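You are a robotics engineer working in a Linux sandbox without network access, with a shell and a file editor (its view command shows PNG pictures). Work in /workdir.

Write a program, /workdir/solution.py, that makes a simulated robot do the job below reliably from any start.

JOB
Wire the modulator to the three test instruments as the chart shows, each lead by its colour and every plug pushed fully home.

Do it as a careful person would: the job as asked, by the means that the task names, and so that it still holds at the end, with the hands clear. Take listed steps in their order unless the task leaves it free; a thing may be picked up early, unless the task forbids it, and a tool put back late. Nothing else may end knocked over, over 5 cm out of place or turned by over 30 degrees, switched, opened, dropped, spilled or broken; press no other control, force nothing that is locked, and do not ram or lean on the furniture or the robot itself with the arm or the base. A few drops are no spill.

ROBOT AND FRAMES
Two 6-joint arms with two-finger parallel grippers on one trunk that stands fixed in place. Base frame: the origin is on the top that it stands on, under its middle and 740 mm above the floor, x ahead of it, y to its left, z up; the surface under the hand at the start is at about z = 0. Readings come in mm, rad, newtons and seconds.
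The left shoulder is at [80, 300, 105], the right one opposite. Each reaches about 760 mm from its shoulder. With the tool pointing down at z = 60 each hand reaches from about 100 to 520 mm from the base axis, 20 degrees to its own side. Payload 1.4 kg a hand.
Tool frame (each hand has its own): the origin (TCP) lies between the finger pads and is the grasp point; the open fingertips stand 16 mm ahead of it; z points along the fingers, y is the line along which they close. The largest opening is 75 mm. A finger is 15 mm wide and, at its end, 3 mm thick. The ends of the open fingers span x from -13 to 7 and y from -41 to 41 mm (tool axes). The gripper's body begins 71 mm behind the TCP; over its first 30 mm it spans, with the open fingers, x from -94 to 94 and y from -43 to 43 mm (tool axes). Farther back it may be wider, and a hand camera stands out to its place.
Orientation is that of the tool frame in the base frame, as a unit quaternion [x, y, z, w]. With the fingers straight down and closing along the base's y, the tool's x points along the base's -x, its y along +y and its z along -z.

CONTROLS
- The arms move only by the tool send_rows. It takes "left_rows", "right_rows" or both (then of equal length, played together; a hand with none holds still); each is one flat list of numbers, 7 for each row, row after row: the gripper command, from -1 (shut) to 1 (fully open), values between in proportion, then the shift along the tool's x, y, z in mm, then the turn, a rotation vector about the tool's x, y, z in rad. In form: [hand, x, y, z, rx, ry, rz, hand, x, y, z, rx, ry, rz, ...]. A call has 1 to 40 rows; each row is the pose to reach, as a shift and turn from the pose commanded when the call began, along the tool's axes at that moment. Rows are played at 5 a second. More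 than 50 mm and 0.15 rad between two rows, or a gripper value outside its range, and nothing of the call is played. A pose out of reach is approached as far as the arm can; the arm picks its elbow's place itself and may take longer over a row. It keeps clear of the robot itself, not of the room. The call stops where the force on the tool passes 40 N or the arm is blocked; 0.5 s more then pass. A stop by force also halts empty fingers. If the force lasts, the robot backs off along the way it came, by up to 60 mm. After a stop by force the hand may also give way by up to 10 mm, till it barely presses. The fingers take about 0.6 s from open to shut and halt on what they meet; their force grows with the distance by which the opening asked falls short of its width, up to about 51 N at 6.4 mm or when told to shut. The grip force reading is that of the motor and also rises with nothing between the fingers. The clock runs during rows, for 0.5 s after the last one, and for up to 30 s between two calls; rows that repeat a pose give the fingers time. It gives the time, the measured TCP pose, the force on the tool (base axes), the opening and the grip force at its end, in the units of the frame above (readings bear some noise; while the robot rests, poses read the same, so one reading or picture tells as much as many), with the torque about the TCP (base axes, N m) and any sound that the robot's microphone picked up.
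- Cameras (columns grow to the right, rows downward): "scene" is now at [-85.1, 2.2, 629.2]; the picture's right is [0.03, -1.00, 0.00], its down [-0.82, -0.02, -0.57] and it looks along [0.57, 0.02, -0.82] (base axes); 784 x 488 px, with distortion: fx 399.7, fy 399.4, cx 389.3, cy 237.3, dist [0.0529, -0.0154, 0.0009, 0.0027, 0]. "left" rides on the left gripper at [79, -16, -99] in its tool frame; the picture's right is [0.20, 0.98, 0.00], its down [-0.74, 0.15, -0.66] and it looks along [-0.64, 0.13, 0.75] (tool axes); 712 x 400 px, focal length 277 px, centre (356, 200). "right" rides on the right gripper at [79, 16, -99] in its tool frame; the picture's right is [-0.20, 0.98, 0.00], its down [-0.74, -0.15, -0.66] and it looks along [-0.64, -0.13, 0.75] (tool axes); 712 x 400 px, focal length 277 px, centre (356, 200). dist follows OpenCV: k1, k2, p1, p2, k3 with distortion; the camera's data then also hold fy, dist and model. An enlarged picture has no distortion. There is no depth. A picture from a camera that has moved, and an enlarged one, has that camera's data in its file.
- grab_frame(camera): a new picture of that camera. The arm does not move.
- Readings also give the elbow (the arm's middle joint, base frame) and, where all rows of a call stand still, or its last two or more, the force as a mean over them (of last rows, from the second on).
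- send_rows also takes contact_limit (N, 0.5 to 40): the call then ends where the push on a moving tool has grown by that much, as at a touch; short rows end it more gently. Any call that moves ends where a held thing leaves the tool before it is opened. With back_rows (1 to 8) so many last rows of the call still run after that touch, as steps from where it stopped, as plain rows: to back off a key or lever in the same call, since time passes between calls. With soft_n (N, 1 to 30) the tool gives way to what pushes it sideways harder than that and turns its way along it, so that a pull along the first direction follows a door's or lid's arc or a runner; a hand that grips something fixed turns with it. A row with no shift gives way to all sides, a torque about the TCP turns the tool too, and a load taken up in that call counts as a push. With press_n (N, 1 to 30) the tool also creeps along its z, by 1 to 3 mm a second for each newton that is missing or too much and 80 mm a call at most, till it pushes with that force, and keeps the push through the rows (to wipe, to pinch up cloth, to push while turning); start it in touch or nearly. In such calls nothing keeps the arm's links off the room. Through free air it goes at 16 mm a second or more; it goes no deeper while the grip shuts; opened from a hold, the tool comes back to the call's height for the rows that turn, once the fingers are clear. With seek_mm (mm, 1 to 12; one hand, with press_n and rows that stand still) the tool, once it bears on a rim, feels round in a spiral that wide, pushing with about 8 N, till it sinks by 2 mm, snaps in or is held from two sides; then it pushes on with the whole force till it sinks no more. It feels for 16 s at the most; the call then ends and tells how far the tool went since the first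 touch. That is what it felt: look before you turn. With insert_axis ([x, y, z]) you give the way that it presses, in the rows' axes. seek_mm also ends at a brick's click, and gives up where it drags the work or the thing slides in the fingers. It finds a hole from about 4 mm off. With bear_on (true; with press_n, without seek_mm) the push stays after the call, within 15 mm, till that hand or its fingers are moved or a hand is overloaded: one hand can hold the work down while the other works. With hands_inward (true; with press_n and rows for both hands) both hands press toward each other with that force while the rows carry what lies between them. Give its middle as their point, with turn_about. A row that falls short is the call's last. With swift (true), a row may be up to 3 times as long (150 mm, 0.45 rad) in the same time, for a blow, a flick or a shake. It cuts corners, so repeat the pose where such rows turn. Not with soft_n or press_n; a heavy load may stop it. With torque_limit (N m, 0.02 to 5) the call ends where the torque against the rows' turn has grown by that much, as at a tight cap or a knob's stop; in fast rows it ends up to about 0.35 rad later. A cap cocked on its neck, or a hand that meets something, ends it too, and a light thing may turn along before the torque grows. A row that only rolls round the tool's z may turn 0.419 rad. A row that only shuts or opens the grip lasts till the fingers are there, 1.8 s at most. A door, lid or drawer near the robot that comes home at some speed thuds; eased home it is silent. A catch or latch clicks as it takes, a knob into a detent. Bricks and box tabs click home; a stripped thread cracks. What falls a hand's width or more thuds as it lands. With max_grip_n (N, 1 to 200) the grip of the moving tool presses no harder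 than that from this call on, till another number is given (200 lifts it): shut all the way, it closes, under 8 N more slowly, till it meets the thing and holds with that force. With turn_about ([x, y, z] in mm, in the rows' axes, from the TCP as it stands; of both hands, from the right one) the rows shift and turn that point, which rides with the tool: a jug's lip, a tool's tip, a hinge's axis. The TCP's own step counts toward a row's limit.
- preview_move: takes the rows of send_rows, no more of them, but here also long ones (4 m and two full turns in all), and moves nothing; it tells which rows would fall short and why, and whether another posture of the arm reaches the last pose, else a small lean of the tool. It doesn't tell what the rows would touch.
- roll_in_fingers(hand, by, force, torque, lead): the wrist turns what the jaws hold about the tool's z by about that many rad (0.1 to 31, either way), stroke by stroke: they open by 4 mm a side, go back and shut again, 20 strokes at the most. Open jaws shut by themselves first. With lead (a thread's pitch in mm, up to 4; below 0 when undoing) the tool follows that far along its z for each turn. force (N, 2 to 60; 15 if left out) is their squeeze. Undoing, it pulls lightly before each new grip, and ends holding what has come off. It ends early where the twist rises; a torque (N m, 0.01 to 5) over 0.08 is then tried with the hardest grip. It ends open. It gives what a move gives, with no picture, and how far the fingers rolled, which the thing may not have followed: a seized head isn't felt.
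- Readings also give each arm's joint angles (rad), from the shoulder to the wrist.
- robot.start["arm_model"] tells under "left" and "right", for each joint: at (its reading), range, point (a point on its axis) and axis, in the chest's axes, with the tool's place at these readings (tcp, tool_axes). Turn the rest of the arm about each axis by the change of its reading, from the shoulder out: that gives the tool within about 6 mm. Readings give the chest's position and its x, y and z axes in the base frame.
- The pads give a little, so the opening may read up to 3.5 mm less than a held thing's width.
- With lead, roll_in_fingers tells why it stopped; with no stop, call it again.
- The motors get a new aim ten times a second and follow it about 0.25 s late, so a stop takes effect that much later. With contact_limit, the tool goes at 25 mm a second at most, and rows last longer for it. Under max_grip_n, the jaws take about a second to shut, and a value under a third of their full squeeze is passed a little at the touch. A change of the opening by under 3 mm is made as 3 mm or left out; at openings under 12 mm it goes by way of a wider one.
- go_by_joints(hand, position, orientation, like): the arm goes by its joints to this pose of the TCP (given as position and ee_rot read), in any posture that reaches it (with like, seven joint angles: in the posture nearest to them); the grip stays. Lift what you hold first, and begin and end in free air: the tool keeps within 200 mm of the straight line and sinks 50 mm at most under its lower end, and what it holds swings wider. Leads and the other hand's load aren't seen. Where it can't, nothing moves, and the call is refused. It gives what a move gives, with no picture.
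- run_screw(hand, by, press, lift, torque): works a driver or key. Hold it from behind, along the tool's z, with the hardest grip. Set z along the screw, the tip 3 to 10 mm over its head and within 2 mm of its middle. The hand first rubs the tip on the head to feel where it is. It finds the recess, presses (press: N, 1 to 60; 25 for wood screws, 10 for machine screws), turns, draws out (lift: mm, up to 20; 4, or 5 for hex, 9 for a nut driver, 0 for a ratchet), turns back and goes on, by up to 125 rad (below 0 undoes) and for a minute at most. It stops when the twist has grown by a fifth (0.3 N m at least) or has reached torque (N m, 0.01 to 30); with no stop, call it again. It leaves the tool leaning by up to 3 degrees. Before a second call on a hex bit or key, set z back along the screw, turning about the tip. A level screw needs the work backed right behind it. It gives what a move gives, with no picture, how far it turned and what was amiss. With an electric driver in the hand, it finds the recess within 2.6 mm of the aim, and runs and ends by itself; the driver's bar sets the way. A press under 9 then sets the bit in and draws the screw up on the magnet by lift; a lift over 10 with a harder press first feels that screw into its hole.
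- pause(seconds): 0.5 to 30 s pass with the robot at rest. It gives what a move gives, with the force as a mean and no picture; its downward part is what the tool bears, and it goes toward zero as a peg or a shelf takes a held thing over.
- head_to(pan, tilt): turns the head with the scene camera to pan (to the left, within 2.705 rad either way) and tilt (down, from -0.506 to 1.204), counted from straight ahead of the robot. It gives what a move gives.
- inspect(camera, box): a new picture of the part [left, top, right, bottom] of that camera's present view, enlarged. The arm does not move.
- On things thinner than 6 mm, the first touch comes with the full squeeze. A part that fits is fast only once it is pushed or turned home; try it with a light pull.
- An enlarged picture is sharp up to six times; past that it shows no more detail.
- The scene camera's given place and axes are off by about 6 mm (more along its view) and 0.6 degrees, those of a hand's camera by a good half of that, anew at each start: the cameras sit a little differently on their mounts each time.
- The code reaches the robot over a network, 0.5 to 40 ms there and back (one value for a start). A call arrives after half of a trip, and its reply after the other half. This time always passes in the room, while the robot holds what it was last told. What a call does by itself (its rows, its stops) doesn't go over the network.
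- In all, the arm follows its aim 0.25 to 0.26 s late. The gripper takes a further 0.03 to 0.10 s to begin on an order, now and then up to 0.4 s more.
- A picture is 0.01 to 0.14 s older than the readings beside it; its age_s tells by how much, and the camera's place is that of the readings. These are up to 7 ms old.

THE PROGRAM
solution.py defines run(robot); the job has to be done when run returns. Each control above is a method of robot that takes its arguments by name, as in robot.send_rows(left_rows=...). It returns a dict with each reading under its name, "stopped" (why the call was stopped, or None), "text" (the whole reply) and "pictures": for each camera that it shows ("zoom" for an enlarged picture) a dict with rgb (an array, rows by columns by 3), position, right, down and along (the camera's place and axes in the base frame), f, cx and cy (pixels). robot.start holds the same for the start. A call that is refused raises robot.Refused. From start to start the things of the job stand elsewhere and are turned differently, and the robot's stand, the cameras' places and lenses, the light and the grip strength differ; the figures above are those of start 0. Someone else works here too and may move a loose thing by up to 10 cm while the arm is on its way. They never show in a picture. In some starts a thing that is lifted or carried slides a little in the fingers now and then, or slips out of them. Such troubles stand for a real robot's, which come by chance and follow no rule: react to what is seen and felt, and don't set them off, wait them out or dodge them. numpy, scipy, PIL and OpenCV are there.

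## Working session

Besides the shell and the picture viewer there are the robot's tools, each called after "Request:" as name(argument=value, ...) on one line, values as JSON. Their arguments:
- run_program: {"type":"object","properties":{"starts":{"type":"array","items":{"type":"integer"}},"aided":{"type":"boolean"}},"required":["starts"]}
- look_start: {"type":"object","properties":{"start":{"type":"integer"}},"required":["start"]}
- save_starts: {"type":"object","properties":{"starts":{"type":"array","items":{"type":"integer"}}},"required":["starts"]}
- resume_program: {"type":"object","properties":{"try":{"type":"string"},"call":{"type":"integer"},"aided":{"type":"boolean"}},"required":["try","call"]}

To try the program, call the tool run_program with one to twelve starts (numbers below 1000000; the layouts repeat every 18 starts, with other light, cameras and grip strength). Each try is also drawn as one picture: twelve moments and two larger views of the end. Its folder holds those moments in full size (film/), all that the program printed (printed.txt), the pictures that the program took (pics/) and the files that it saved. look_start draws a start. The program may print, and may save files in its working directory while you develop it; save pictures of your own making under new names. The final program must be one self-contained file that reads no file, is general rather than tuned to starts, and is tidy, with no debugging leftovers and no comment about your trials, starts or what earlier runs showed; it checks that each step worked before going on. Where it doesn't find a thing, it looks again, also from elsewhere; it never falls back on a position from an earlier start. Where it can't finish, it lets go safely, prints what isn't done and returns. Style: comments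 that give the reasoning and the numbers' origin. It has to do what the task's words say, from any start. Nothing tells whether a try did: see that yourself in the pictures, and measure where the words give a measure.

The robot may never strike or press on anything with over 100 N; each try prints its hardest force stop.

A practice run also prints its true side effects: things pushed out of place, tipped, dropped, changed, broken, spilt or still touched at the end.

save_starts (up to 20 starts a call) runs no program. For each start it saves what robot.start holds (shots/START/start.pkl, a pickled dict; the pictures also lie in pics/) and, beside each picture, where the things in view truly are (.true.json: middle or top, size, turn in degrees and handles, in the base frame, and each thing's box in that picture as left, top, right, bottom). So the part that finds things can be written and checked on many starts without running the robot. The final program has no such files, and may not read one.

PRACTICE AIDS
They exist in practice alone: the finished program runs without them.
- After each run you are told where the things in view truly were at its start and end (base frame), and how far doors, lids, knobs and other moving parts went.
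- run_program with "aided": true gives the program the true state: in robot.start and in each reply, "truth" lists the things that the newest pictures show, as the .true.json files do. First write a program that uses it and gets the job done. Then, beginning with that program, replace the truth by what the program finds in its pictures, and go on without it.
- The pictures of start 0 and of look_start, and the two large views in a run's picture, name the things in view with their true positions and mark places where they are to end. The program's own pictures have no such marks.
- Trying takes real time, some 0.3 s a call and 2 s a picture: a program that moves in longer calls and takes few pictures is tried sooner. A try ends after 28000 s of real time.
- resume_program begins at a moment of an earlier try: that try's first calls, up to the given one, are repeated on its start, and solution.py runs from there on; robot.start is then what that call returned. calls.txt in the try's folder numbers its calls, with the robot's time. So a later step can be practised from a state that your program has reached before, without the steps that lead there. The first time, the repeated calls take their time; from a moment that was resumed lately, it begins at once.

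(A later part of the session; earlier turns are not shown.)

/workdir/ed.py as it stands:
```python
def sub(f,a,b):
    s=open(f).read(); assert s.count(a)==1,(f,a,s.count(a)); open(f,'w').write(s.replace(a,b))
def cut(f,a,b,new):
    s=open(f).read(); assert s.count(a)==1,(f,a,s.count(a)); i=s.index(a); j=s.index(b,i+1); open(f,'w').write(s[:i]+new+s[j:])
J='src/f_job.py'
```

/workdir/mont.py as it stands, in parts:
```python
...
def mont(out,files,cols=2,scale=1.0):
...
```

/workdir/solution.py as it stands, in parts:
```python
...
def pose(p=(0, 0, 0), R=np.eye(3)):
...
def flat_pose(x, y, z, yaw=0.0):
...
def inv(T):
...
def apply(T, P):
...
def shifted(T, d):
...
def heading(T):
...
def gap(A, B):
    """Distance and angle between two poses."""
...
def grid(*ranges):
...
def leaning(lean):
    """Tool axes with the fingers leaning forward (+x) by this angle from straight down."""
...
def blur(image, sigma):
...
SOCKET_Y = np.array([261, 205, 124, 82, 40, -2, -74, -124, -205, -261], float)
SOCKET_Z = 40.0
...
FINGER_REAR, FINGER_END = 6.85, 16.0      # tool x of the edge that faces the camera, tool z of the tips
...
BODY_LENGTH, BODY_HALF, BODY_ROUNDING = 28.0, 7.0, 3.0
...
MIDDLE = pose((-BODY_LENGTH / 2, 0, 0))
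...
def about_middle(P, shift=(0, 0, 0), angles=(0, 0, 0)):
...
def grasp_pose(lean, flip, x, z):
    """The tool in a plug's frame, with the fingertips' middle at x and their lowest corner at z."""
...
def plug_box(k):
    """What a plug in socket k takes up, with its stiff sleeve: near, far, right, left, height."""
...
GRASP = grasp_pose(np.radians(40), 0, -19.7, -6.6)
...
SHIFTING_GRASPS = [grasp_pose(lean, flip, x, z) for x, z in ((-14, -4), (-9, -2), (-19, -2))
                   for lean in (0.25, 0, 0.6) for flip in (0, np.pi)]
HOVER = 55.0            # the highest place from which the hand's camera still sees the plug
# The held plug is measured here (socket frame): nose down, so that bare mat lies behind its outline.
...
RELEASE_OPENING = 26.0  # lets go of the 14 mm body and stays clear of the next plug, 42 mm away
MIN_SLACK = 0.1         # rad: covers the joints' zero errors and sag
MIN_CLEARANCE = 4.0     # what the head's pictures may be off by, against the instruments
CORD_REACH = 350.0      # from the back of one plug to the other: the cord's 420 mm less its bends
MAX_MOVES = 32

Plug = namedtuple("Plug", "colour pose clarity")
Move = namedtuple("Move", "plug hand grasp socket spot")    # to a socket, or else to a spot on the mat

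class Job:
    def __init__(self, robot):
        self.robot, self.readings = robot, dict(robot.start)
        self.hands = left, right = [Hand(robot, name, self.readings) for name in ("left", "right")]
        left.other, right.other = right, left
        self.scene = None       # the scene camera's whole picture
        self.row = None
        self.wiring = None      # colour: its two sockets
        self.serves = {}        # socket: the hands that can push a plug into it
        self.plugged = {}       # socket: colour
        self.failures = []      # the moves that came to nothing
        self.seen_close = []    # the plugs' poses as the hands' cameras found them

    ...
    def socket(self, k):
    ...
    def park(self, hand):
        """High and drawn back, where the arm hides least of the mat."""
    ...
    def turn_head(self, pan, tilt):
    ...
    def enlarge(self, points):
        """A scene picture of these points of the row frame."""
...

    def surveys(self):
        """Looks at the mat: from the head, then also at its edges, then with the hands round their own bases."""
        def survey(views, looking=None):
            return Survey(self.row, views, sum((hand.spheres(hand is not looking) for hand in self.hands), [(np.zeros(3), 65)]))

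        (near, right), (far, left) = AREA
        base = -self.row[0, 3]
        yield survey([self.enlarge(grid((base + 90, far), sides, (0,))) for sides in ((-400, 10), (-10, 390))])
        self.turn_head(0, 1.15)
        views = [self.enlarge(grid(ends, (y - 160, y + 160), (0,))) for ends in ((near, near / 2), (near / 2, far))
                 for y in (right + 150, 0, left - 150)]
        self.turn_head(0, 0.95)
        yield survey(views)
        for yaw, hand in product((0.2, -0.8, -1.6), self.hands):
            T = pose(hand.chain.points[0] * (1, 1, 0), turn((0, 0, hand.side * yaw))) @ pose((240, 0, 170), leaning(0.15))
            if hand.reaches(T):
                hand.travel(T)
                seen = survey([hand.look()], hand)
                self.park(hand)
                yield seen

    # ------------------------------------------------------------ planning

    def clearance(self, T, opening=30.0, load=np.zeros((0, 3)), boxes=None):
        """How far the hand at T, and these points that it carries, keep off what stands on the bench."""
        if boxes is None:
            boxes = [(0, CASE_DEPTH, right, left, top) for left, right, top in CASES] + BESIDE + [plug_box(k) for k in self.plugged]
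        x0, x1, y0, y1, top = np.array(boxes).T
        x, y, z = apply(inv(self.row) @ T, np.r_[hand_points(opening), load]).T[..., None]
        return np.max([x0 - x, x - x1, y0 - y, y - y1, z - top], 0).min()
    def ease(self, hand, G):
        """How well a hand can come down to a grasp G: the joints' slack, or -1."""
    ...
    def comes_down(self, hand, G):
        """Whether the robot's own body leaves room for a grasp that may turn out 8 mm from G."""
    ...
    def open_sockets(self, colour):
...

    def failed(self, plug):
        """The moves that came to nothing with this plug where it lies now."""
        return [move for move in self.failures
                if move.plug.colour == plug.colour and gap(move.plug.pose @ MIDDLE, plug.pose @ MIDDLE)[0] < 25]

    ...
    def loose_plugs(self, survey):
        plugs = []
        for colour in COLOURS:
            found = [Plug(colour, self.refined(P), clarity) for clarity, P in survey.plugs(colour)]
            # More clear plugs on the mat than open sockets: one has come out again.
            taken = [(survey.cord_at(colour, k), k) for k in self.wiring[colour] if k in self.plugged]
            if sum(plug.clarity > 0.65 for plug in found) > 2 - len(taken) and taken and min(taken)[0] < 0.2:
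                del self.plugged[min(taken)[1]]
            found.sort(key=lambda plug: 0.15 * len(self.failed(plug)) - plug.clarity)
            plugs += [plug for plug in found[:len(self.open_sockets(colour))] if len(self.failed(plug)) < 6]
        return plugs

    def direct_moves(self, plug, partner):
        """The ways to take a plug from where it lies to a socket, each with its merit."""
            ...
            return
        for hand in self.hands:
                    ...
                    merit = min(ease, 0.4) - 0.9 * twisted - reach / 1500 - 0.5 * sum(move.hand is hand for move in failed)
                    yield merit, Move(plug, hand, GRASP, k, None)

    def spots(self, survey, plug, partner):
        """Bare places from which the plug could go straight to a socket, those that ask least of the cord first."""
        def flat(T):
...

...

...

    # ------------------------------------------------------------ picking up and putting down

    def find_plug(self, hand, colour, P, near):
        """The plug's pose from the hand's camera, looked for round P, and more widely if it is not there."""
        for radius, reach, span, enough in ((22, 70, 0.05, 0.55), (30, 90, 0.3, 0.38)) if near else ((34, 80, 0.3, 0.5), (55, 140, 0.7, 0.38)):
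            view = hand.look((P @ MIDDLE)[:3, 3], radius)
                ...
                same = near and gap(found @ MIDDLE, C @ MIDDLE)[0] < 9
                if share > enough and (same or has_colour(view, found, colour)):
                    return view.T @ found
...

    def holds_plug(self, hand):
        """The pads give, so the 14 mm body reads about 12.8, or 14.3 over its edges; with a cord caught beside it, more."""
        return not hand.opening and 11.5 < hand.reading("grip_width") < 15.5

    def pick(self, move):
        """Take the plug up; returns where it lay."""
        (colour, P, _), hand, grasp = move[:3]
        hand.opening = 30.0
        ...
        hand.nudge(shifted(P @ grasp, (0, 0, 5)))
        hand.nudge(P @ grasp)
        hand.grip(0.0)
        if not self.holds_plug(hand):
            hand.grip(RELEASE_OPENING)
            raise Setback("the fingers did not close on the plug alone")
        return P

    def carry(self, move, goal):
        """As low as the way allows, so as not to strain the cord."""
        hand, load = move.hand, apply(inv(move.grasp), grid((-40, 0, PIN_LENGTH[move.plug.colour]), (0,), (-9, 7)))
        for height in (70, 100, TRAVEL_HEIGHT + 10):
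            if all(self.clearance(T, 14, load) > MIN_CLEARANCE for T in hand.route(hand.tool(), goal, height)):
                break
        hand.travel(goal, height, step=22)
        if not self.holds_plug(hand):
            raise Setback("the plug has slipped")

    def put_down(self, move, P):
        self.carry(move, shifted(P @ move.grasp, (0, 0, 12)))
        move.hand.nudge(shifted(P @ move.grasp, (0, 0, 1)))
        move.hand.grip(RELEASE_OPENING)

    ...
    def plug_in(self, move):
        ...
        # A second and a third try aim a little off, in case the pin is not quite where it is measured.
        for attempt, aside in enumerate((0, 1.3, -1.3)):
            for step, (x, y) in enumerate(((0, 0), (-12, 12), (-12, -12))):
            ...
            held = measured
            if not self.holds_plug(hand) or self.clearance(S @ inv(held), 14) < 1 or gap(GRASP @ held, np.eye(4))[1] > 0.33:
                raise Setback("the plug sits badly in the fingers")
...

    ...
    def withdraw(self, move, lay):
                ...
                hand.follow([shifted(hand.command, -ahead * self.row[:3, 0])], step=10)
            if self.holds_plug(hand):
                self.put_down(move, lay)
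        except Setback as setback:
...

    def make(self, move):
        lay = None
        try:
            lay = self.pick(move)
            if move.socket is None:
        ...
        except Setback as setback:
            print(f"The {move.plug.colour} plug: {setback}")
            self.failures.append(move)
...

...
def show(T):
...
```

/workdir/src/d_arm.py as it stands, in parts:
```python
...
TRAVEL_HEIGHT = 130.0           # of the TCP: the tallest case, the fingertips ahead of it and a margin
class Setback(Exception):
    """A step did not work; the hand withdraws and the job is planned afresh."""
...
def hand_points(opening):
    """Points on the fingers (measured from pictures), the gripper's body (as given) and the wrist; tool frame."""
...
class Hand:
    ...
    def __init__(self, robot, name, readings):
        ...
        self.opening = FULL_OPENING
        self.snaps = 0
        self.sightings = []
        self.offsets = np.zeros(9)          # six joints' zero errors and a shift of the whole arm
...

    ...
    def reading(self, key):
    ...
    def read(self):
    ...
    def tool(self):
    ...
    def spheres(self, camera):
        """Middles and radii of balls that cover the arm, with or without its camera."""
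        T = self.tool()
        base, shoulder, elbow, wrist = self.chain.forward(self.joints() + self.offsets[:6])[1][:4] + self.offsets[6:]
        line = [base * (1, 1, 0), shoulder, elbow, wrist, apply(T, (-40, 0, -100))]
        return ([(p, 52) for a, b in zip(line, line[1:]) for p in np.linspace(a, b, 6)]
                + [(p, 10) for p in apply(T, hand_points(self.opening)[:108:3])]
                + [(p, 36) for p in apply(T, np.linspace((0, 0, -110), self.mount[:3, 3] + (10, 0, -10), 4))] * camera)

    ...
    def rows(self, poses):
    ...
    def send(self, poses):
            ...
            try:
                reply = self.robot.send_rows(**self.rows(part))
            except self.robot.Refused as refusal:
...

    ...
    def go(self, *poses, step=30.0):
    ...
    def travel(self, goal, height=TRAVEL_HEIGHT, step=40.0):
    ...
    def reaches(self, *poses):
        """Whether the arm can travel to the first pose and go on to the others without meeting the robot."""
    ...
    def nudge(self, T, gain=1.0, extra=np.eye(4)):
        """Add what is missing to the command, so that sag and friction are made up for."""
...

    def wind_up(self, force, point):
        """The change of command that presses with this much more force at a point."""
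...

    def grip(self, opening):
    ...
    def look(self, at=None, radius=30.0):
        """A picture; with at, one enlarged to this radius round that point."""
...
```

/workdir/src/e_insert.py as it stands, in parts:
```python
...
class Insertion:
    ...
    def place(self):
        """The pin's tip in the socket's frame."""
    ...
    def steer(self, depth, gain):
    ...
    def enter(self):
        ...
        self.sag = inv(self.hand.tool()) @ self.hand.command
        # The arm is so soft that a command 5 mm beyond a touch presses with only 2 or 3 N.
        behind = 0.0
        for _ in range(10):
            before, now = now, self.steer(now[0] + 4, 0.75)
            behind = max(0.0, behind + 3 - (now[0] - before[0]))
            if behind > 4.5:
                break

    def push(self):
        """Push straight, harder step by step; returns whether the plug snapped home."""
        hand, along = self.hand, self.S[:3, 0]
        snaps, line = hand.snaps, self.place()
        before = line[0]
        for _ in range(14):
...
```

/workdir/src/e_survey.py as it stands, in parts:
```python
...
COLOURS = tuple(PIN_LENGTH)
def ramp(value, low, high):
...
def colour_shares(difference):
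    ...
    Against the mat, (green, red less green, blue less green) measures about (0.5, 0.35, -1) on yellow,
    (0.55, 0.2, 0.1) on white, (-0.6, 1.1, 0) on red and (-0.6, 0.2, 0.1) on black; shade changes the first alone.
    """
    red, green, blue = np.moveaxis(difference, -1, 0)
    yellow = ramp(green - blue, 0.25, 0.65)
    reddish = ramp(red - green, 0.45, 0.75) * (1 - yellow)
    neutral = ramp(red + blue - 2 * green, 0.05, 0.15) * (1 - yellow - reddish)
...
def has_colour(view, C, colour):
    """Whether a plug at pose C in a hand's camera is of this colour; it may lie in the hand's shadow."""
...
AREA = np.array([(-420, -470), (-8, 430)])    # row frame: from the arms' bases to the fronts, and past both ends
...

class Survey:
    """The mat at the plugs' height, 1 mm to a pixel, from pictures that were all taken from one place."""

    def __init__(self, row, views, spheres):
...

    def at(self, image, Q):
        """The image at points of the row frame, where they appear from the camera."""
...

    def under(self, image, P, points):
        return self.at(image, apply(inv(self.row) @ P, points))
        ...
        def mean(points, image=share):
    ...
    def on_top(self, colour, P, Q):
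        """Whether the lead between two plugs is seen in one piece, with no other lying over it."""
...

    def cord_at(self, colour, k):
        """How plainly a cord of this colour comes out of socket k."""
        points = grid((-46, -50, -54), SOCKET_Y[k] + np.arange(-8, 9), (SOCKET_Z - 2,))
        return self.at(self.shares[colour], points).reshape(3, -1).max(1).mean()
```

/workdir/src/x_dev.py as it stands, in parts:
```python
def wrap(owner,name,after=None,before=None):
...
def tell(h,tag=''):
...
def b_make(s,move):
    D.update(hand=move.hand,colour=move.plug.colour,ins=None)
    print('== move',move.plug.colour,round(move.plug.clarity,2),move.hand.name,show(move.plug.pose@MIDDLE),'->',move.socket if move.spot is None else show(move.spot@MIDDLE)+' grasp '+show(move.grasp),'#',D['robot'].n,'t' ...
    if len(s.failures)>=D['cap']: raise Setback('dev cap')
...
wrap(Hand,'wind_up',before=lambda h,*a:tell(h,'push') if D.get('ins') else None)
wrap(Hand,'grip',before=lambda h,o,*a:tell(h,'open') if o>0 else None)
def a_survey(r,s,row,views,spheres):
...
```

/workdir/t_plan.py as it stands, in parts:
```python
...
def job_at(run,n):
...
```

View /workdir/pics/m.png

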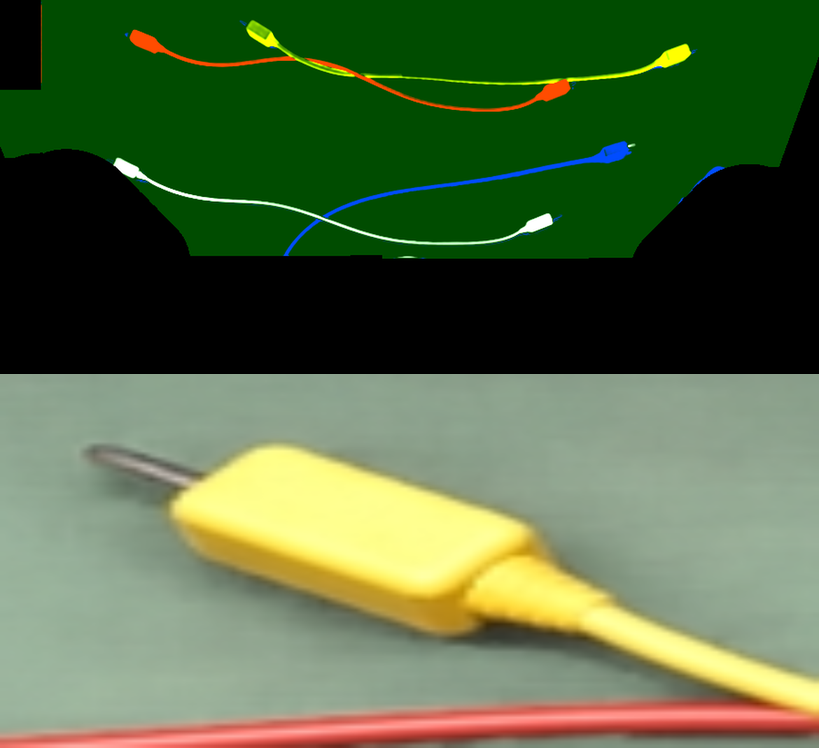

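```bash
cd /workdir; python - <<'EOF'
from ed import *
S='src/e_survey.py'
sub(S,'''(0.55, 0.2, 0.1) on white, (-0.6, 1.1, 0) on red and (-0.6, 0.2, 0.1) on black; shade changes the first alone.
''','''(0.55, 0.2, 0.1) on white, (-0.6, 1.1, 0) on red and (-0.6, 0.2, 0.1) on black. Shade changes the first alone;
    glare takes up to half off the others.
''')
sub(S,"ramp(green - blue, 0.25, 0.65)","ramp(green - blue, 0.17, 0.4)")
sub(S,"ramp(red - green, 0.45, 0.75)","ramp(red - green, 0.38, 0.62)")
cut(S,'    def at(self, image, Q)','    def under(','''    def apparent(self, Q):
        """Where points of the row frame appear from the camera."""
        return self.eye[:2] + (Q[..., :2] - self.eye[:2]) * (self.eye[2] - BODY_HALF) / (self.eye[2] - Q[..., 2:])

    def at(self, image, Q):
        return map_coordinates(image, np.moveaxis(self.apparent(Q) - AREA[0], -1, 0), order=1, output=float)

''')
s=open(S).read();s=s[:s.index('    def cord_at(')]+'''    def cord_at(self, colour, k):
        """How plainly a cord of this colour comes out of socket k; where that is hidden, it is taken to."""
        points = grid((-46, -50, -54), SOCKET_Y[k] + np.arange(-8, 9), (SOCKET_Z - 2,))
        return self.at(self.shares[colour] + ~self.seen, points).reshape(3, -1).max(1).mean()

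    def trace(self, colour, P):
        """Follow the cord from a plug at P, under other cords too: places (row frame, x + iy) STEP apart."""
        share = blur(self.shares[colour], 1.2)
        start, behind = self.apparent(apply(inv(self.row) @ P, [(-40, 0, 0), (-41, 0, 0)])) @ (1, 1j)
        places, way, blind = [start], behind - start, 0
        bends = np.radians(np.arange(-40, 41, 4))
        while len(places) < CORD_LENGTH / STEP and blind < 6:
            ways = way / abs(way) * np.exp(1j * bends)
            ahead = self.at(share, on_mat(places[-1] + ways[:, None] * np.arange(3, 16, 1.5), BODY_HALF))
            way = ways[np.argmax(ahead.mean(1) - 0.15 * bends ** 2)]
            places.append(places[-1] + STEP * way)
            blind = blind + 1 if self.at(share, on_mat(np.array(places[-1:]), BODY_HALF)) < 0.3 else 0
        return np.array(places[:len(places) - blind])
'''
open(S,'w').write(s)
sub(S,'''

class Survey:''','''CORD_LENGTH = 400.0     # between the plugs' sleeves
STEP = 5.0


def on_mat(places, z):
    """Points from places written as x + iy."""
    return np.stack([places.real, places.imag, np.full(places.shape, z)], -1)


class Survey:''')

I='src/e_insert.py'
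cut(I,'        # The arm is so soft','    def push(','''        # The arm is so soft that a command 5 mm beyond a touch presses with only 2 or 3 N.
        behind, retreats = 0.0, 0
        for _ in range(22):
            # The joints slip in jerks. The hole's mouth centres a pin to 0.5 mm; one that bears farther out is on the rim.
            if now[0] < 2 and retreats < 5 and np.hypot(*now[1:]) > (0.9 if behind > 2 else 1.8):
                now, behind, retreats = self.steer(min(now[0], -3) - behind, 0.85), 0.0, retreats + 1
            elif behind > 4.5:
                break
            else:
                before, now = now, self.steer(now[0] + 4, 0.75)
                behind = max(0.0, behind + 3 - (now[0] - before[0]))

''')

A='src/d_arm.py'
sub(A,'''        self.snaps = 0
''','''        self.limits = {}                    # for send_rows
        self.snaps = 0
''')
sub(A,"self.robot.send_rows(**self.rows(part))","self.robot.send_rows(**self.rows(part), **self.limits)")
sub(A,'''                + [(p, 10) for p in apply(T, hand_points(self.opening)[:108:3])]
''','''                + [(p, 10 if z > -20 else 22) for p, z in zip(apply(T, points), points[:, 2])]
''')
sub(A,'''        T = self.tool()
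        base,''','''        T, points = self.tool(), hand_points(self.opening)[:162:3]
        base,''')
sub(A,'''    def wind_up(''','''    def touch_down(self, T):
        """Lower the fingers over T until they rest on the mat: the soft arm then no longer follows."""
        behind, force = 0.0, self.reading("contact_force")[2]
        for _ in range(8):
            z = self.tool()[2, 3]
            self.nudge(pose((*T[:2, 3], z - 3), T[:3, :3]))
            behind = max(0.0, behind + 2.5 - (z - self.tool()[2, 3]))
            if behind > 3.5 or self.reading("contact_force")[2] > force + 12:
                return

    def wind_up(''')

sub(J,'''HOVER = 55.0 ''','''# For pulling a plug out by its cord, which is then treated like a plug's body lying at the same place.
CORD_GRASPS = [grasp_pose(lean, flip, -BODY_LENGTH / 2, -BODY_HALF) for lean in (0.15, 0.5) for flip in (0, np.pi)]
HOVER = 55.0 ''')
sub(J,'''Move = namedtuple("Move", "plug hand grasp socket spot")    # to a socket, or else to a spot on the mat''',
'''Move = namedtuple("Move", "plug hand grasp socket spot by_cord", defaults=(None, None, False))   # to a socket or to a spot''')
sub(J,"yield merit, Move(plug, hand, GRASP, k, None)","yield merit, Move(plug, hand, GRASP, socket=k)")
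sub(J,"        self.seen_close = []","        self.pulls = []         # the colour of each cord that has been pulled\n        self.seen_close = []")
cut(J,'    def surveys(self','    # ------------------------------------------------------------ planning','''    def surveys(self):
        """Looks at the mat: from the head, also at its edges if a plug is missing, and at last with the hands."""
        def survey(views, looking=None):
            return Survey(self.row, views, sum((hand.spheres(hand is not looking) for hand in self.hands), [(np.zeros(3), 65)]))

        (near, right), (far, left) = AREA
        views = [self.enlarge(grid((90 - self.row[0, 3], far), sides, (0,))) for sides in ((-400, 10), (-10, 390))]
        seen = survey(views)
        if any(sum(clarity > CLEAR for clarity, _ in seen.plugs(colour)) < len(self.open_sockets(colour)) for colour in COLOURS):
            self.turn_head(0, 1.15)
            seen = survey([self.enlarge(grid((near, far), (y - 225, y + 225), (0,))) for y in (right + 225, left - 225)] + views)
            self.turn_head(0, 0.95)
        yield seen
        for hand in self.hands:
            # From over the middle, towards the foot of the other arm.
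            T = flat_pose(240, hand.side * 30, 170, -hand.side * 1.9) @ pose(R=leaning(0))
            if hand.reaches(T):
                hand.travel(T)
                seen = survey([hand.look()], hand)
                self.park(hand)
                yield seen

''')
sub(J,"MAX_MOVES = 32","CLEAR = 0.45            # open plugs score over 0.6 in a survey, other things under 0.4\nMAX_MOVES = 32")
sub(J,'''            found.sort(key=lambda plug: 0.15 * len(self.failed(plug)) - plug.clarity)
            plugs += [plug for plug in found[:len(self.open_sockets(colour))] if len(self.failed(plug)) < 6]
''','''            found = [plug for plug in found if len(self.failed(plug)) < (5 if plug.clarity > CLEAR else 1)]
            plugs += found[:len(self.open_sockets(colour))]
''')
sub(J,"if move.plug.colour == plug.colour and gap(move.plug.pose","if move.plug.colour == plug.colour and move.by_cord == by_cord and gap(move.plug.pose")
sub(J,"def failed(self, plug):","def failed(self, plug, by_cord=False):")
cut(J,'    def spots(self','    # ------------------------------------------------------------ picking up','''    def flat(self, T):
        """Place and heading in the row frame, each as x + iy."""
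        T = inv(self.row) @ T
        return complex(*T[:2, 3]), np.exp(1j * heading(T))

    def lying(self, place, way):
        return self.row @ flat_pose(place.real, place.imag, BODY_HALF, np.angle(way)) @ inv(MIDDLE)

    def other_end(self, colour, partner):
        """The pose of a lead's other plug, or None, and whether it is plugged in."""
        fixed = [self.socket(k) for k in self.wiring[colour] if k in self.plugged]
        return fixed[0] if fixed else partner and partner.pose, bool(fixed)

    def spots(self, survey, plug, partner):
        """Bare places from which the plug could go straight to a socket, those that ask least of the cord first."""
        sockets = self.open_sockets(plug.colour)
        x, y, yaw = grid(range(-290, -60, 20), range(-275, 276, 25), np.radians(range(-162, 163, 18))).T
        places, ways, (place, way) = x + 1j * y, np.exp(1j * yaw), self.flat(plug.pose @ MIDDLE)
        # The cord is springy: a plug best stays where it is laid if it is swung round the lead's other end.
        other, fixed = self.other_end(plug.colour, partner)
        anchor = place - CORD_LENGTH * way if other is None else self.flat(other @ pose((-45, 0, 0)))[0]
        chords, chord = places - anchor, place - anchor
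        room = survey.at(survey.room, on_mat(places[:, None] + ways[:, None] * (-16, 0, 19), BODY_HALF)).min(1)
        costs = (np.abs(places - place) / 130 + 1.5 * np.abs(np.angle(ways * chord / (way * chords + 1e-9)))
                 + np.maximum(0, abs(chord) - np.abs(chords)) / 100 + np.maximum(0, 28 - room) / 5)
        allowed = (np.abs(places - place) > 35) & (x + self.row[0, 3] > 150)
        if fixed:
            allowed &= np.abs(chords) < max(CORD_LENGTH - 50, abs(chord))
        for i in np.flatnonzero(allowed)[np.argsort(costs[allowed])][:600]:
            spot = self.lying(places[i], ways[i])
            # The cord may still turn the plug a little when it is let go.
            hands = [hand for hand in self.hands if any(hand in self.serves[k] for k in sockets) and all(
                self.ease(hand, about_middle(spot, angles=(0, 0, turned)) @ GRASP) > 2 * MIN_SLACK for turned in (0, -0.3, 0.3))]
            if any(self.comes_down(hand, spot @ GRASP) for hand in hands):
                yield spot

    def holds(self, survey, plug, by_cord=False):
        """The hands and grasps that could take a plug or a piece of cord just to move it, the best first."""
        def merit(hand, grasp):
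            again = sum(move.hand is hand and np.allclose(move.grasp, grasp) for move in self.failed(plug, by_cord))
            crowding = survey.crowding(plug.colour, plug.pose, apply(grasp, (0, 0, FINGER_END))[0])
            G = plug.pose @ grasp
            return min(self.ease(hand, G), 0.3) + min(self.clearance(G), 12) / 40 - 0.2 * again - crowding

        holds = [(hand, grasp) for grasp in (CORD_GRASPS if by_cord else SHIFTING_GRASPS) for hand in self.hands
                 if self.ease(hand, plug.pose @ grasp) > MIN_SLACK / 2]
        return (hold for hold in sorted(holds, key=lambda hold: -round(merit(*hold), 1)) if self.comes_down(hold[0], plug.pose @ hold[1]))

    def transfer(self, survey, plug, spots, by_cord=False):
        """The move to the first of these spots that one of the holds allows, or None."""
        holds = list(self.holds(survey, plug, by_cord))
        for spot in islice(spots, 25 if holds else 0):
            for hand, grasp in holds:
                if self.ease(hand, spot @ grasp) > MIN_SLACK:
                    # The wrist must not take the long way round, which would wind the cord on the fingers.
                    route = hand.route(plug.pose @ grasp, spot @ grasp, 0)
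                    swing = np.ptp(np.unwrap([heading(T @ inv(grasp)) for T in route]))
                    if swing < 3.3 and self.comes_down(hand, spot @ grasp):
                        return Move(plug, hand, grasp, spot=spot, by_cord=by_cord)
        return None

    def pull(self, survey, colour, plug, partner):
        """A move that draws a plug into the open by its cord, or None. With no plug given, one that is not seen."""
        other, fixed = self.other_end(colour, partner)
        if (plug is None and other is None) or self.pulls.count(colour) >= 5:
            return None
        cord = survey.trace(colour, plug.pose) if plug else survey.trace(colour, other)[::-1]
        unseen = 0 if plug else CORD_LENGTH - STEP * len(cord)
        x, y = grid(range(-270, -60, 20), range(-350, 351, 35)).T
        goals = (x + 1j * y)[x + self.row[0, 3] > 180]
        for i in range(2, len(cord) - 2, 3):
            ahead, way = unseen + STEP * i, cord[i - 2] - cord[i + 2]
            piece = Plug(colour, self.lying(cord[i], way), 1.0)
            # From a socket the cord hangs in the air for some 130 mm.
            if fixed and CORD_LENGTH - ahead < 130:
                break
            if survey.crowding(colour, piece.pose, -BODY_LENGTH / 2) > 0.03 or self.failed(piece, True):
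                continue
            # The plug trails like a thing on a string, and should come to lie well within both hands' reach.
            back = cord[0] - goals
            ends = goals + back / np.abs(back) * np.minimum(ahead + 25, np.abs(back) + unseen)
            inside = np.clip(ends.real, max(210 - self.row[0, 3], -230), -100) + 1j * np.clip(ends.imag, -230, 230)
            costs = np.abs(ends - inside) + 0.15 * np.abs(goals - cord[i]) + 15 * np.abs(np.angle(back / way))
            allowed = np.abs(back) > STEP * i + 40
            if fixed:
                allowed &= np.abs(goals - self.flat(other @ pose((-45, 0, 0)))[0]) < CORD_LENGTH - ahead - 20
            order = np.flatnonzero(allowed)[np.argsort(costs[allowed])]
            move = self.transfer(survey, piece, (self.lying(goals[k], back[k]) for k in order), by_cord=True)
            if move:
                return move
        return None

    def options(self, survey):
        """What could be done next: merit, colour, plug (None if unseen), the lead's other loose plug, direct move."""
        plugs = self.loose_plugs(survey)
        # The loose plugs to which a plug in each open socket would bar the way.
        bars = {k: [plug for plug in plugs if self.clearance(plug.pose @ GRASP, boxes=[plug_box(k)]) < 10]
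                for k in self.serves if k not in self.plugged}
        for colour in COLOURS:
            sockets, ends = self.open_sockets(colour), [plug for plug in plugs if plug.colour == colour]
            if len(ends) < len(sockets):
                yield 0.0, colour, None, ends[0] if ends else None, None
            for plug, partner in zip(ends, ends[::-1] if len(ends) == 2 else [None]):
                # A lead is finished before the next is begun. One that lies on top goes first, or it would be hooked,
                # and so do plugs near the fronts, before loops of cord come to lie on them.
                merit = 2.0 * (len(sockets) == 1) + apply(inv(self.row), plug.pose[:3, 3])[0] / 400
                merit += 0.8 * bool(partner and survey.on_top(colour, plug.pose, partner.pose))
                merit -= 3 * max(0, 0.7 - plug.clarity) + 0.7 * len(self.failed(plug))
                crowded = 10 * max(0, survey.crowding(colour, plug.pose, apply(GRASP, (0, 0, FINGER_END))[0]) - 0.06)
                early = [k for k in sockets if any(other is not plug for other in bars[k])]
                direct = list(self.direct_moves(plug, partner))
                for more, move in direct:
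                    yield merit + more - crowded - 1.2 * bool(early) - 2.5 * (move.socket in early), colour, plug, partner, move
                # A plug whose socket has to wait is shifted only if it is in the way itself.
                waits = bool(early and direct) and not any(other is plug for barred in bars.values() for other in barred)
                yield merit - 1.4 - 3.7 * waits, colour, plug, partner, None

    def best_move(self, survey):
        for _, colour, plug, partner, move in sorted(self.options(survey), key=lambda option: -option[0]):
            if move is None:
                move = plug and self.transfer(survey, plug, self.spots(survey, plug, partner)) or self.pull(survey, colour, plug, partner)
            elif not self.comes_down(move.hand, plug.pose @ GRASP):
                continue
            elif len(self.open_sockets(colour)) == 2 and not (partner and next(self.holds(survey, partner), None)):
                # The other end is out of reach, and is more easily drawn out while this one is still loose.
                move = self.pull(survey, colour, partner, plug) or move
            if move:
                return move
        return None

''')
sub(J,'''    def holds_plug(self, hand):
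        """The pads give, so the 14 mm body reads about 12.8, or 14.3 over its edges; with a cord caught beside it, more."""
        return not hand.opening and 11.5 < hand.reading("grip_width") < 15.5

    def pick(self, move):
        """Take the plug up; returns where it lay."""
''','''    def is_held(self, move):
        """The pads give: the 14 mm body reads about 12.8, or 14.3 over its edges, and the 5 mm cord about 4."""
        least, most = (1.5, 7) if move.by_cord else (11.5, 15.5)
        return not move.hand.opening and least < move.hand.reading("grip_width") < most

    def straddle_cord(self, move):
        hand, G = move.hand, move.plug.pose @ move.grasp
        hand.opening = 36.0     # for the errors of the head's picture and of the arm together
        hand.travel(shifted(G, (0, 0, 30)))
        hand.nudge(shifted(G, (0, 0, 8)))
        hand.touch_down(G)
        return move.plug.pose

    def straddle_plug(self, move):
        """Set the fingers round the plug; returns where it lies."""
''')
sub(J,'''        hand.nudge(P @ grasp)
        hand.grip(0.0)
        if not self.holds_plug(hand):
            hand.grip(RELEASE_OPENING)
            raise Setback("the fingers did not close on the plug alone")
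        return P
''','''        hand.nudge(P @ grasp)
        return P

    def pick(self, move):
        P = self.straddle_cord(move) if move.by_cord else self.straddle_plug(move)
        move.hand.grip(0.0)
        if not self.is_held(move):
            move.hand.grip(RELEASE_OPENING)
            raise Setback("the fingers did not close on it alone")
        return P
''')
sub(J,'''        hand.travel(goal, height, step=22)
        if not self.holds_plug(hand):
            raise Setback("the plug has slipped")
''','''        # A plug that is drawn by its cord may snag; 18 N is more than the joints' friction shows.
        hand.limits = {"contact_limit": 18} if move.by_cord else {}
        try:
            hand.travel(goal, height, step=22)
        finally:
            hand.limits = {}
        if not self.is_held(move):
            raise Setback("it has slipped")
''')
sub(J,"for height in (70, 100, TRAVEL_HEIGHT + 10):","for height in (50 if move.by_cord else 70, 100, TRAVEL_HEIGHT + 10):")
sub(J,"move.hand.nudge(shifted(P @ move.grasp, (0, 0, 1)))","move.hand.nudge(shifted(P @ move.grasp, (0, 0, 4 if move.by_cord else 1)))")
sub(J,"if not self.holds_plug(hand) or self.clearance","if not self.is_held(move) or self.clearance")
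sub(J,"            if self.holds_plug(hand):\n","            if self.is_held(move):\n")
sub(J,"        lay = None\n","        lay = None\n        self.pulls += [move.plug.colour] * move.by_cord\n")
sub(J,'''print(f"The {move.plug.colour} plug: {setback}")''','''print(f"The {move.plug.colour} {'cord' if move.by_cord else 'plug'}: {setback}")''')
sub(J,"enumerate((0, 1.3, -1.3))","enumerate((0, 0.9, -0.9))")
sub(J,'''CORD_REACH = 350.0      # from the back of one plug to the other: the cord's 420 mm less its bends
''','')
sub(J,"((34, 80, 0.3, 0.5), (55, 140, 0.7, 0.38))","((34, 80, 0.3, 0.5), (55, 140, 0.7, 0.45))")
sub(J,"if share > enough and (same or has_colour(view, found, colour)):","if share > enough and abs((view.T @ found @ MIDDLE)[2, 3] - BODY_HALF) < 15 and (same or has_colour(view, found, colour)):")
sub('src/x_dev.py',"print('== move',","print('== move'+'CORD'*move.by_cord,")
sub('src/x_dev.py',"wrap(Hand,'grip'","wrap(Hand,'touch_down',lambda r,h,T:tell(h,'touched'))\nwrap(Hand,'grip'")
EOF
./build.sh x_dev; python -c "exec(open('solution.py').read())"
cat > t_p3.py <<'EOF'
import sys
args=sys.argv[1:];sys.argv=sys.argv[:1]
exec(open('t_plan.py').read())
ims=[]
for a in args:
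    run,ns=a.split(':')
    for n in ns.split(','):
        job,sv=job_at(run,int(n));t=time.time();plugs=job.loose_plugs(sv)
        im=(np.dstack([sv.shares['red']+sv.shares['yellow']+sv.shares['white'],sv.shares['yellow']+sv.shares['white']+.25*sv.seen,sv.shares['black']+sv.shares['white']]).clip(0,1)*200).astype(np.uint8).copy()
        px=lambda z:(int(z.imag-AREA[0][1]),int(z.real-AREA[0][0]))
        for c,P in [(p.colour,p.pose) for p in plugs]+[(c,job.socket(k)) for k,c in job.plugged.items()]:
            for z in sv.trace(c,P): cv2.circle(im,px(z),1,(255,0,255),-1)
        m=job.best_move(sv)
        print(run,n,round(time.time()-t,1),[(p.colour[0],round(p.clarity,2).item()) for p in plugs],m and (m.plug.colour,m.by_cord,show(m.plug.pose@MIDDLE),m.hand.name,m.socket,m.spot is not None and show(m.spot@MIDDLE)))
        if m and m.spot is not None: cv2.arrowedLine(im,px(job.flat(m.plug.pose@MIDDLE)[0]),px(job.flat(m.spot@MIDDLE)[0]),(0,255,255),2)
        ims.append(im[::-1,::-1])
mont('pics/m.png',ims,2,.8)
EOF
python t_p3.py 021_start9:43,347,357 021_start4:43,391 021_start12:364
```

```text
021_start9 43 1.2 [('y', 0.93), ('y', 0.93), ('w', 0.79), ('w', 0.76), ('r', 0.97), ('r', 0.89), ('b', 0.86)] ('black', True, '[ 80.8 126.8   7. ] [  0.    0.  141.8]', 'left', None, '[269.9  18.    7. ] [  0.    0.  149.8]')
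021_start9 347 0.8 [] ('white', True, '[ 72.8 227.    7. ] [ 0.   0.  88.9]', 'left', None, '[269.9 -17.    7. ] [  0.    0.  127.8]')
021_start9 357 1.0 [('b', 0.79)] ('white', True, '[ 70.4 227.2   7. ] [ 0.   0.  86.9]', 'left', None, '[269.9  18.    7. ] [  0.    0.  132.2]')
021_start4 43 1.5 [('y', 0.97), ('y', 0.93), ('w', 0.87), ('w', 0.83), ('r', 0.88), ('r', 0.67), ('b', 0.91), ('b', 0.86)] ('red', True, '[363.7  54.    7. ] [ 0.   0.  70.8]', 'right', None, '[250.5 -23.5   7. ] [ 0.   0.  41.6]')
021_start4 391 1.2 [('r', 0.8)] ('red', True, '[346. 156.   7.] [ 0.   0.  29.5]', 'left', None, '[270.9 116.4   7. ] [ 0.   0.  27.7]')
021_start12 364 0.8 [('b', 0.97)] ('black', False, '[139.1 216.4   7. ] [ 0.   0.  58.9]', 'right', 8, False)
```

View /workdir/pics/m.png

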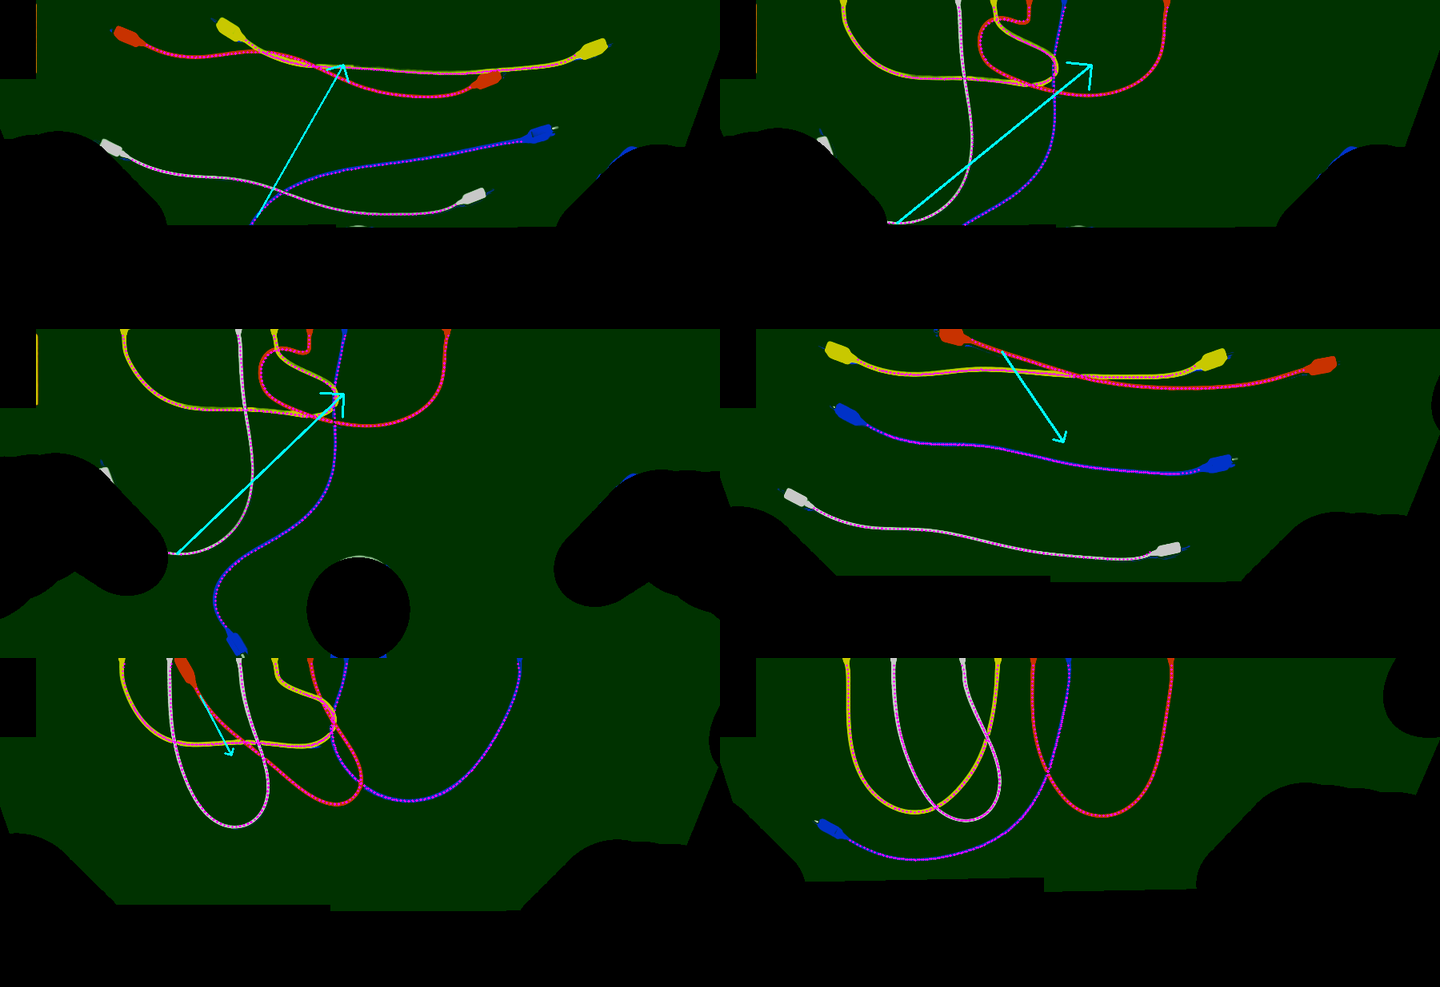

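```bash
cd /workdir; awk -F' ' '{n=substr($1,2)+0} n>=365 && n<=380' runs/021_start12/replies.txt | cut -c1-420 | sed 's/{.*} :://' | head -16; cat runs/021_*/replies.txt | grep preview_move | sed 's/.* :: //; s/[0-9.]\+/N/g' | cut -c1-200 | sort | uniq -c | sort -rn | head
```

```text
#365 preview_move  right hand would fall short: row 15, 16, 17, 18, 19 (row 15: the arm would meet the robot's body; short by 47.0 mm and 0.0 rad; no clear posture reaches the last pose from here; it does with the tool turned by [-0.175, 0.419, 0.244] rad about the base axes)
#366 preview_move  left hand would fall short: row 15, 16, 17, 19 (row 15: the arm would meet the robot's body; short by 17.0 mm and 0.0 rad; no clear posture reaches the last pose from here; it does with the tool turned by [0.122, 0.227, 0.0] rad about the base axes)
#367 preview_move  right hand would fall short: row 15, 16, 17, 18, 19 (row 15: the arm would meet the robot's body; short by 40.0 mm and 0.0 rad; no clear posture reaches the last pose from here; it does with the tool turned by [-0.175, 0.436, 0.227] rad about the base axes)
#368 preview_move  left hand would fall short: row 15, 16, 17, 19 (row 15: the arm would meet the robot's body; short by 15.0 mm and 0.0 rad; no clear posture reaches the last pose from here; it does with the tool turned by [0.122, 0.227, 0.0] rad about the base axes)
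#369 preview_move  right hand would fall short: row 15, 16, 17, 18, 19 (row 15: the arm would meet the robot's body; short by 34.0 mm and 0.0 rad; no clear posture reaches the last pose from here; it does with the tool turned by [-0.175, 0.436, 0.227] rad about the base axes)
#370 preview_move  left hand would fall short: row 15, 16, 17, 19 (row 15: the arm would meet the robot's body; short by 15.0 mm and 0.0 rad; no clear posture reaches the last pose from here; it does with the tool turned by [0.122, 0.227, 0.0] rad about the base axes)
#371 preview_move  right hand would fall short: row 15, 16, 17, 18, 19 (row 15: the arm would meet the robot's body; short by 42.0 mm and 0.0 rad; no clear posture reaches the last pose from here; it does with the tool turned by [-0.175, 0.436, 0.227] rad about the base axes)
#372 preview_move  left hand would fall short: row 15, 16, 17 (row 15: the arm would meet the robot's body; short by 39.0 mm and 0.0 rad; another posture of the arm reaches the last pose)
#373 preview_move  left hand would fall short: row 15, 16, 17, 18, 19 (row 15: the arm would meet the robot's body; short by 41.0 mm and 0.0 rad; no clear posture reaches the last pose from here; it does with the tool turned by [-0.07, 0.244, 0.0] rad about the base axes)
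#374 preview_move  left hand would fall short: row 15, 16, 17 (row 15: the arm would meet the robot's body; short by 42.0 mm and 0.0 rad; another posture of the arm reaches the last pose)
#375 preview_move  left hand would fall short: row 15, 16, 17, 18, 19 (row 15: the arm would meet the robot's body; short by 39.0 mm and 0.0 rad; no clear posture reaches the last pose from here; it does with the tool turned by [-0.07, 0.244, 0.0] rad about the base axes)
#376 preview_move  left hand would fall short: row 15, 16, 17 (row 15: the arm would meet the robot's body; short by 10.0 mm and 0.0 rad; another posture of the arm reaches the last pose)
#377 preview_move  left hand would fall short: row 15, 16, 17, 18, 19 (row 15: the arm would meet the robot's body; short by 40.0 mm and 0.0 rad; no clear posture reaches the last pose from here; it does with the tool turned by [-0.07, 0.244, 0.0] rad about the base axes)
#378 preview_move  left hand would fall short: row 15, 16, 17, 19 (row 15: the arm would meet the robot's body; short by 22.0 mm and 0.0 rad; no clear posture reaches the last pose from here; it does with the tool turned by [-0.07, 0.244, 0.035] rad about the base axes)
#379 preview_move  left hand would fall short: row 15, 16, 17 (row 15: the arm would meet the robot's body; short by 22.0 mm and 0.0 rad; no clear posture reaches the last pose from here; it does with the tool turned by [-0.07, 0.244, 0.035] rad about the base axes)
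#380 preview_move  left hand would fall short: row 15, 16, 17, 19 (row 15: the arm would meet the robot's body; short by 17.0 mm and 0.0 rad; no clear posture reaches the last pose from here; it does with the tool turned by [-0.07, 0.244, 0.035] rad about the base axes)
    416 every row is in reach
     39 left hand would fall short: row N, N, N, N, N, N (row N: the arm would meet the robot's body; short by N mm and N rad; no clear posture reaches the last pose from here; it does with the tool turned by
     18 right hand would fall short: row N, N, N, N, N, N, N, N (row N: the arm would meet the other arm; short by N mm and N rad; no clear posture reaches the last pose from here; it does with the tool turne
     18 right hand would fall short: row N, N, N, N, N, N, N, N (row N: the arm would meet the other arm; short by N mm and N rad; another posture of the arm reaches the last pose)
     18 left hand would fall short: row N, N, N, N, N (row N: the arm would meet the robot's body; short by N mm and N rad; no clear posture reaches the last pose from here; it does with the tool turned by [-
     17 right hand would fall short: row N, N, N, N, N (row N: the arm would meet the robot's body; short by N mm and N rad; no clear posture reaches the last pose from here; it does with the tool turned by [
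     16 right hand would fall short: row N (row N: the arm would meet the robot's body; short by N mm and N rad; another posture of the arm reaches the last pose)
     15 left hand would fall short: row N, N, N, N (row N: the arm would meet the robot's body; short by N mm and N rad; no clear posture reaches the last pose from here; it does with the tool turned by [N, N
     12 left hand would fall short: row N, N, N, N, N, N, N, N (row N: the arm would meet the robot's body; short by N mm and N rad; another posture of the arm reaches the last pose)
     10 left hand would fall short: row N, N, N (row N: the arm would meet the robot's body; short by N mm and N rad; another posture of the arm reaches the last pose)
```

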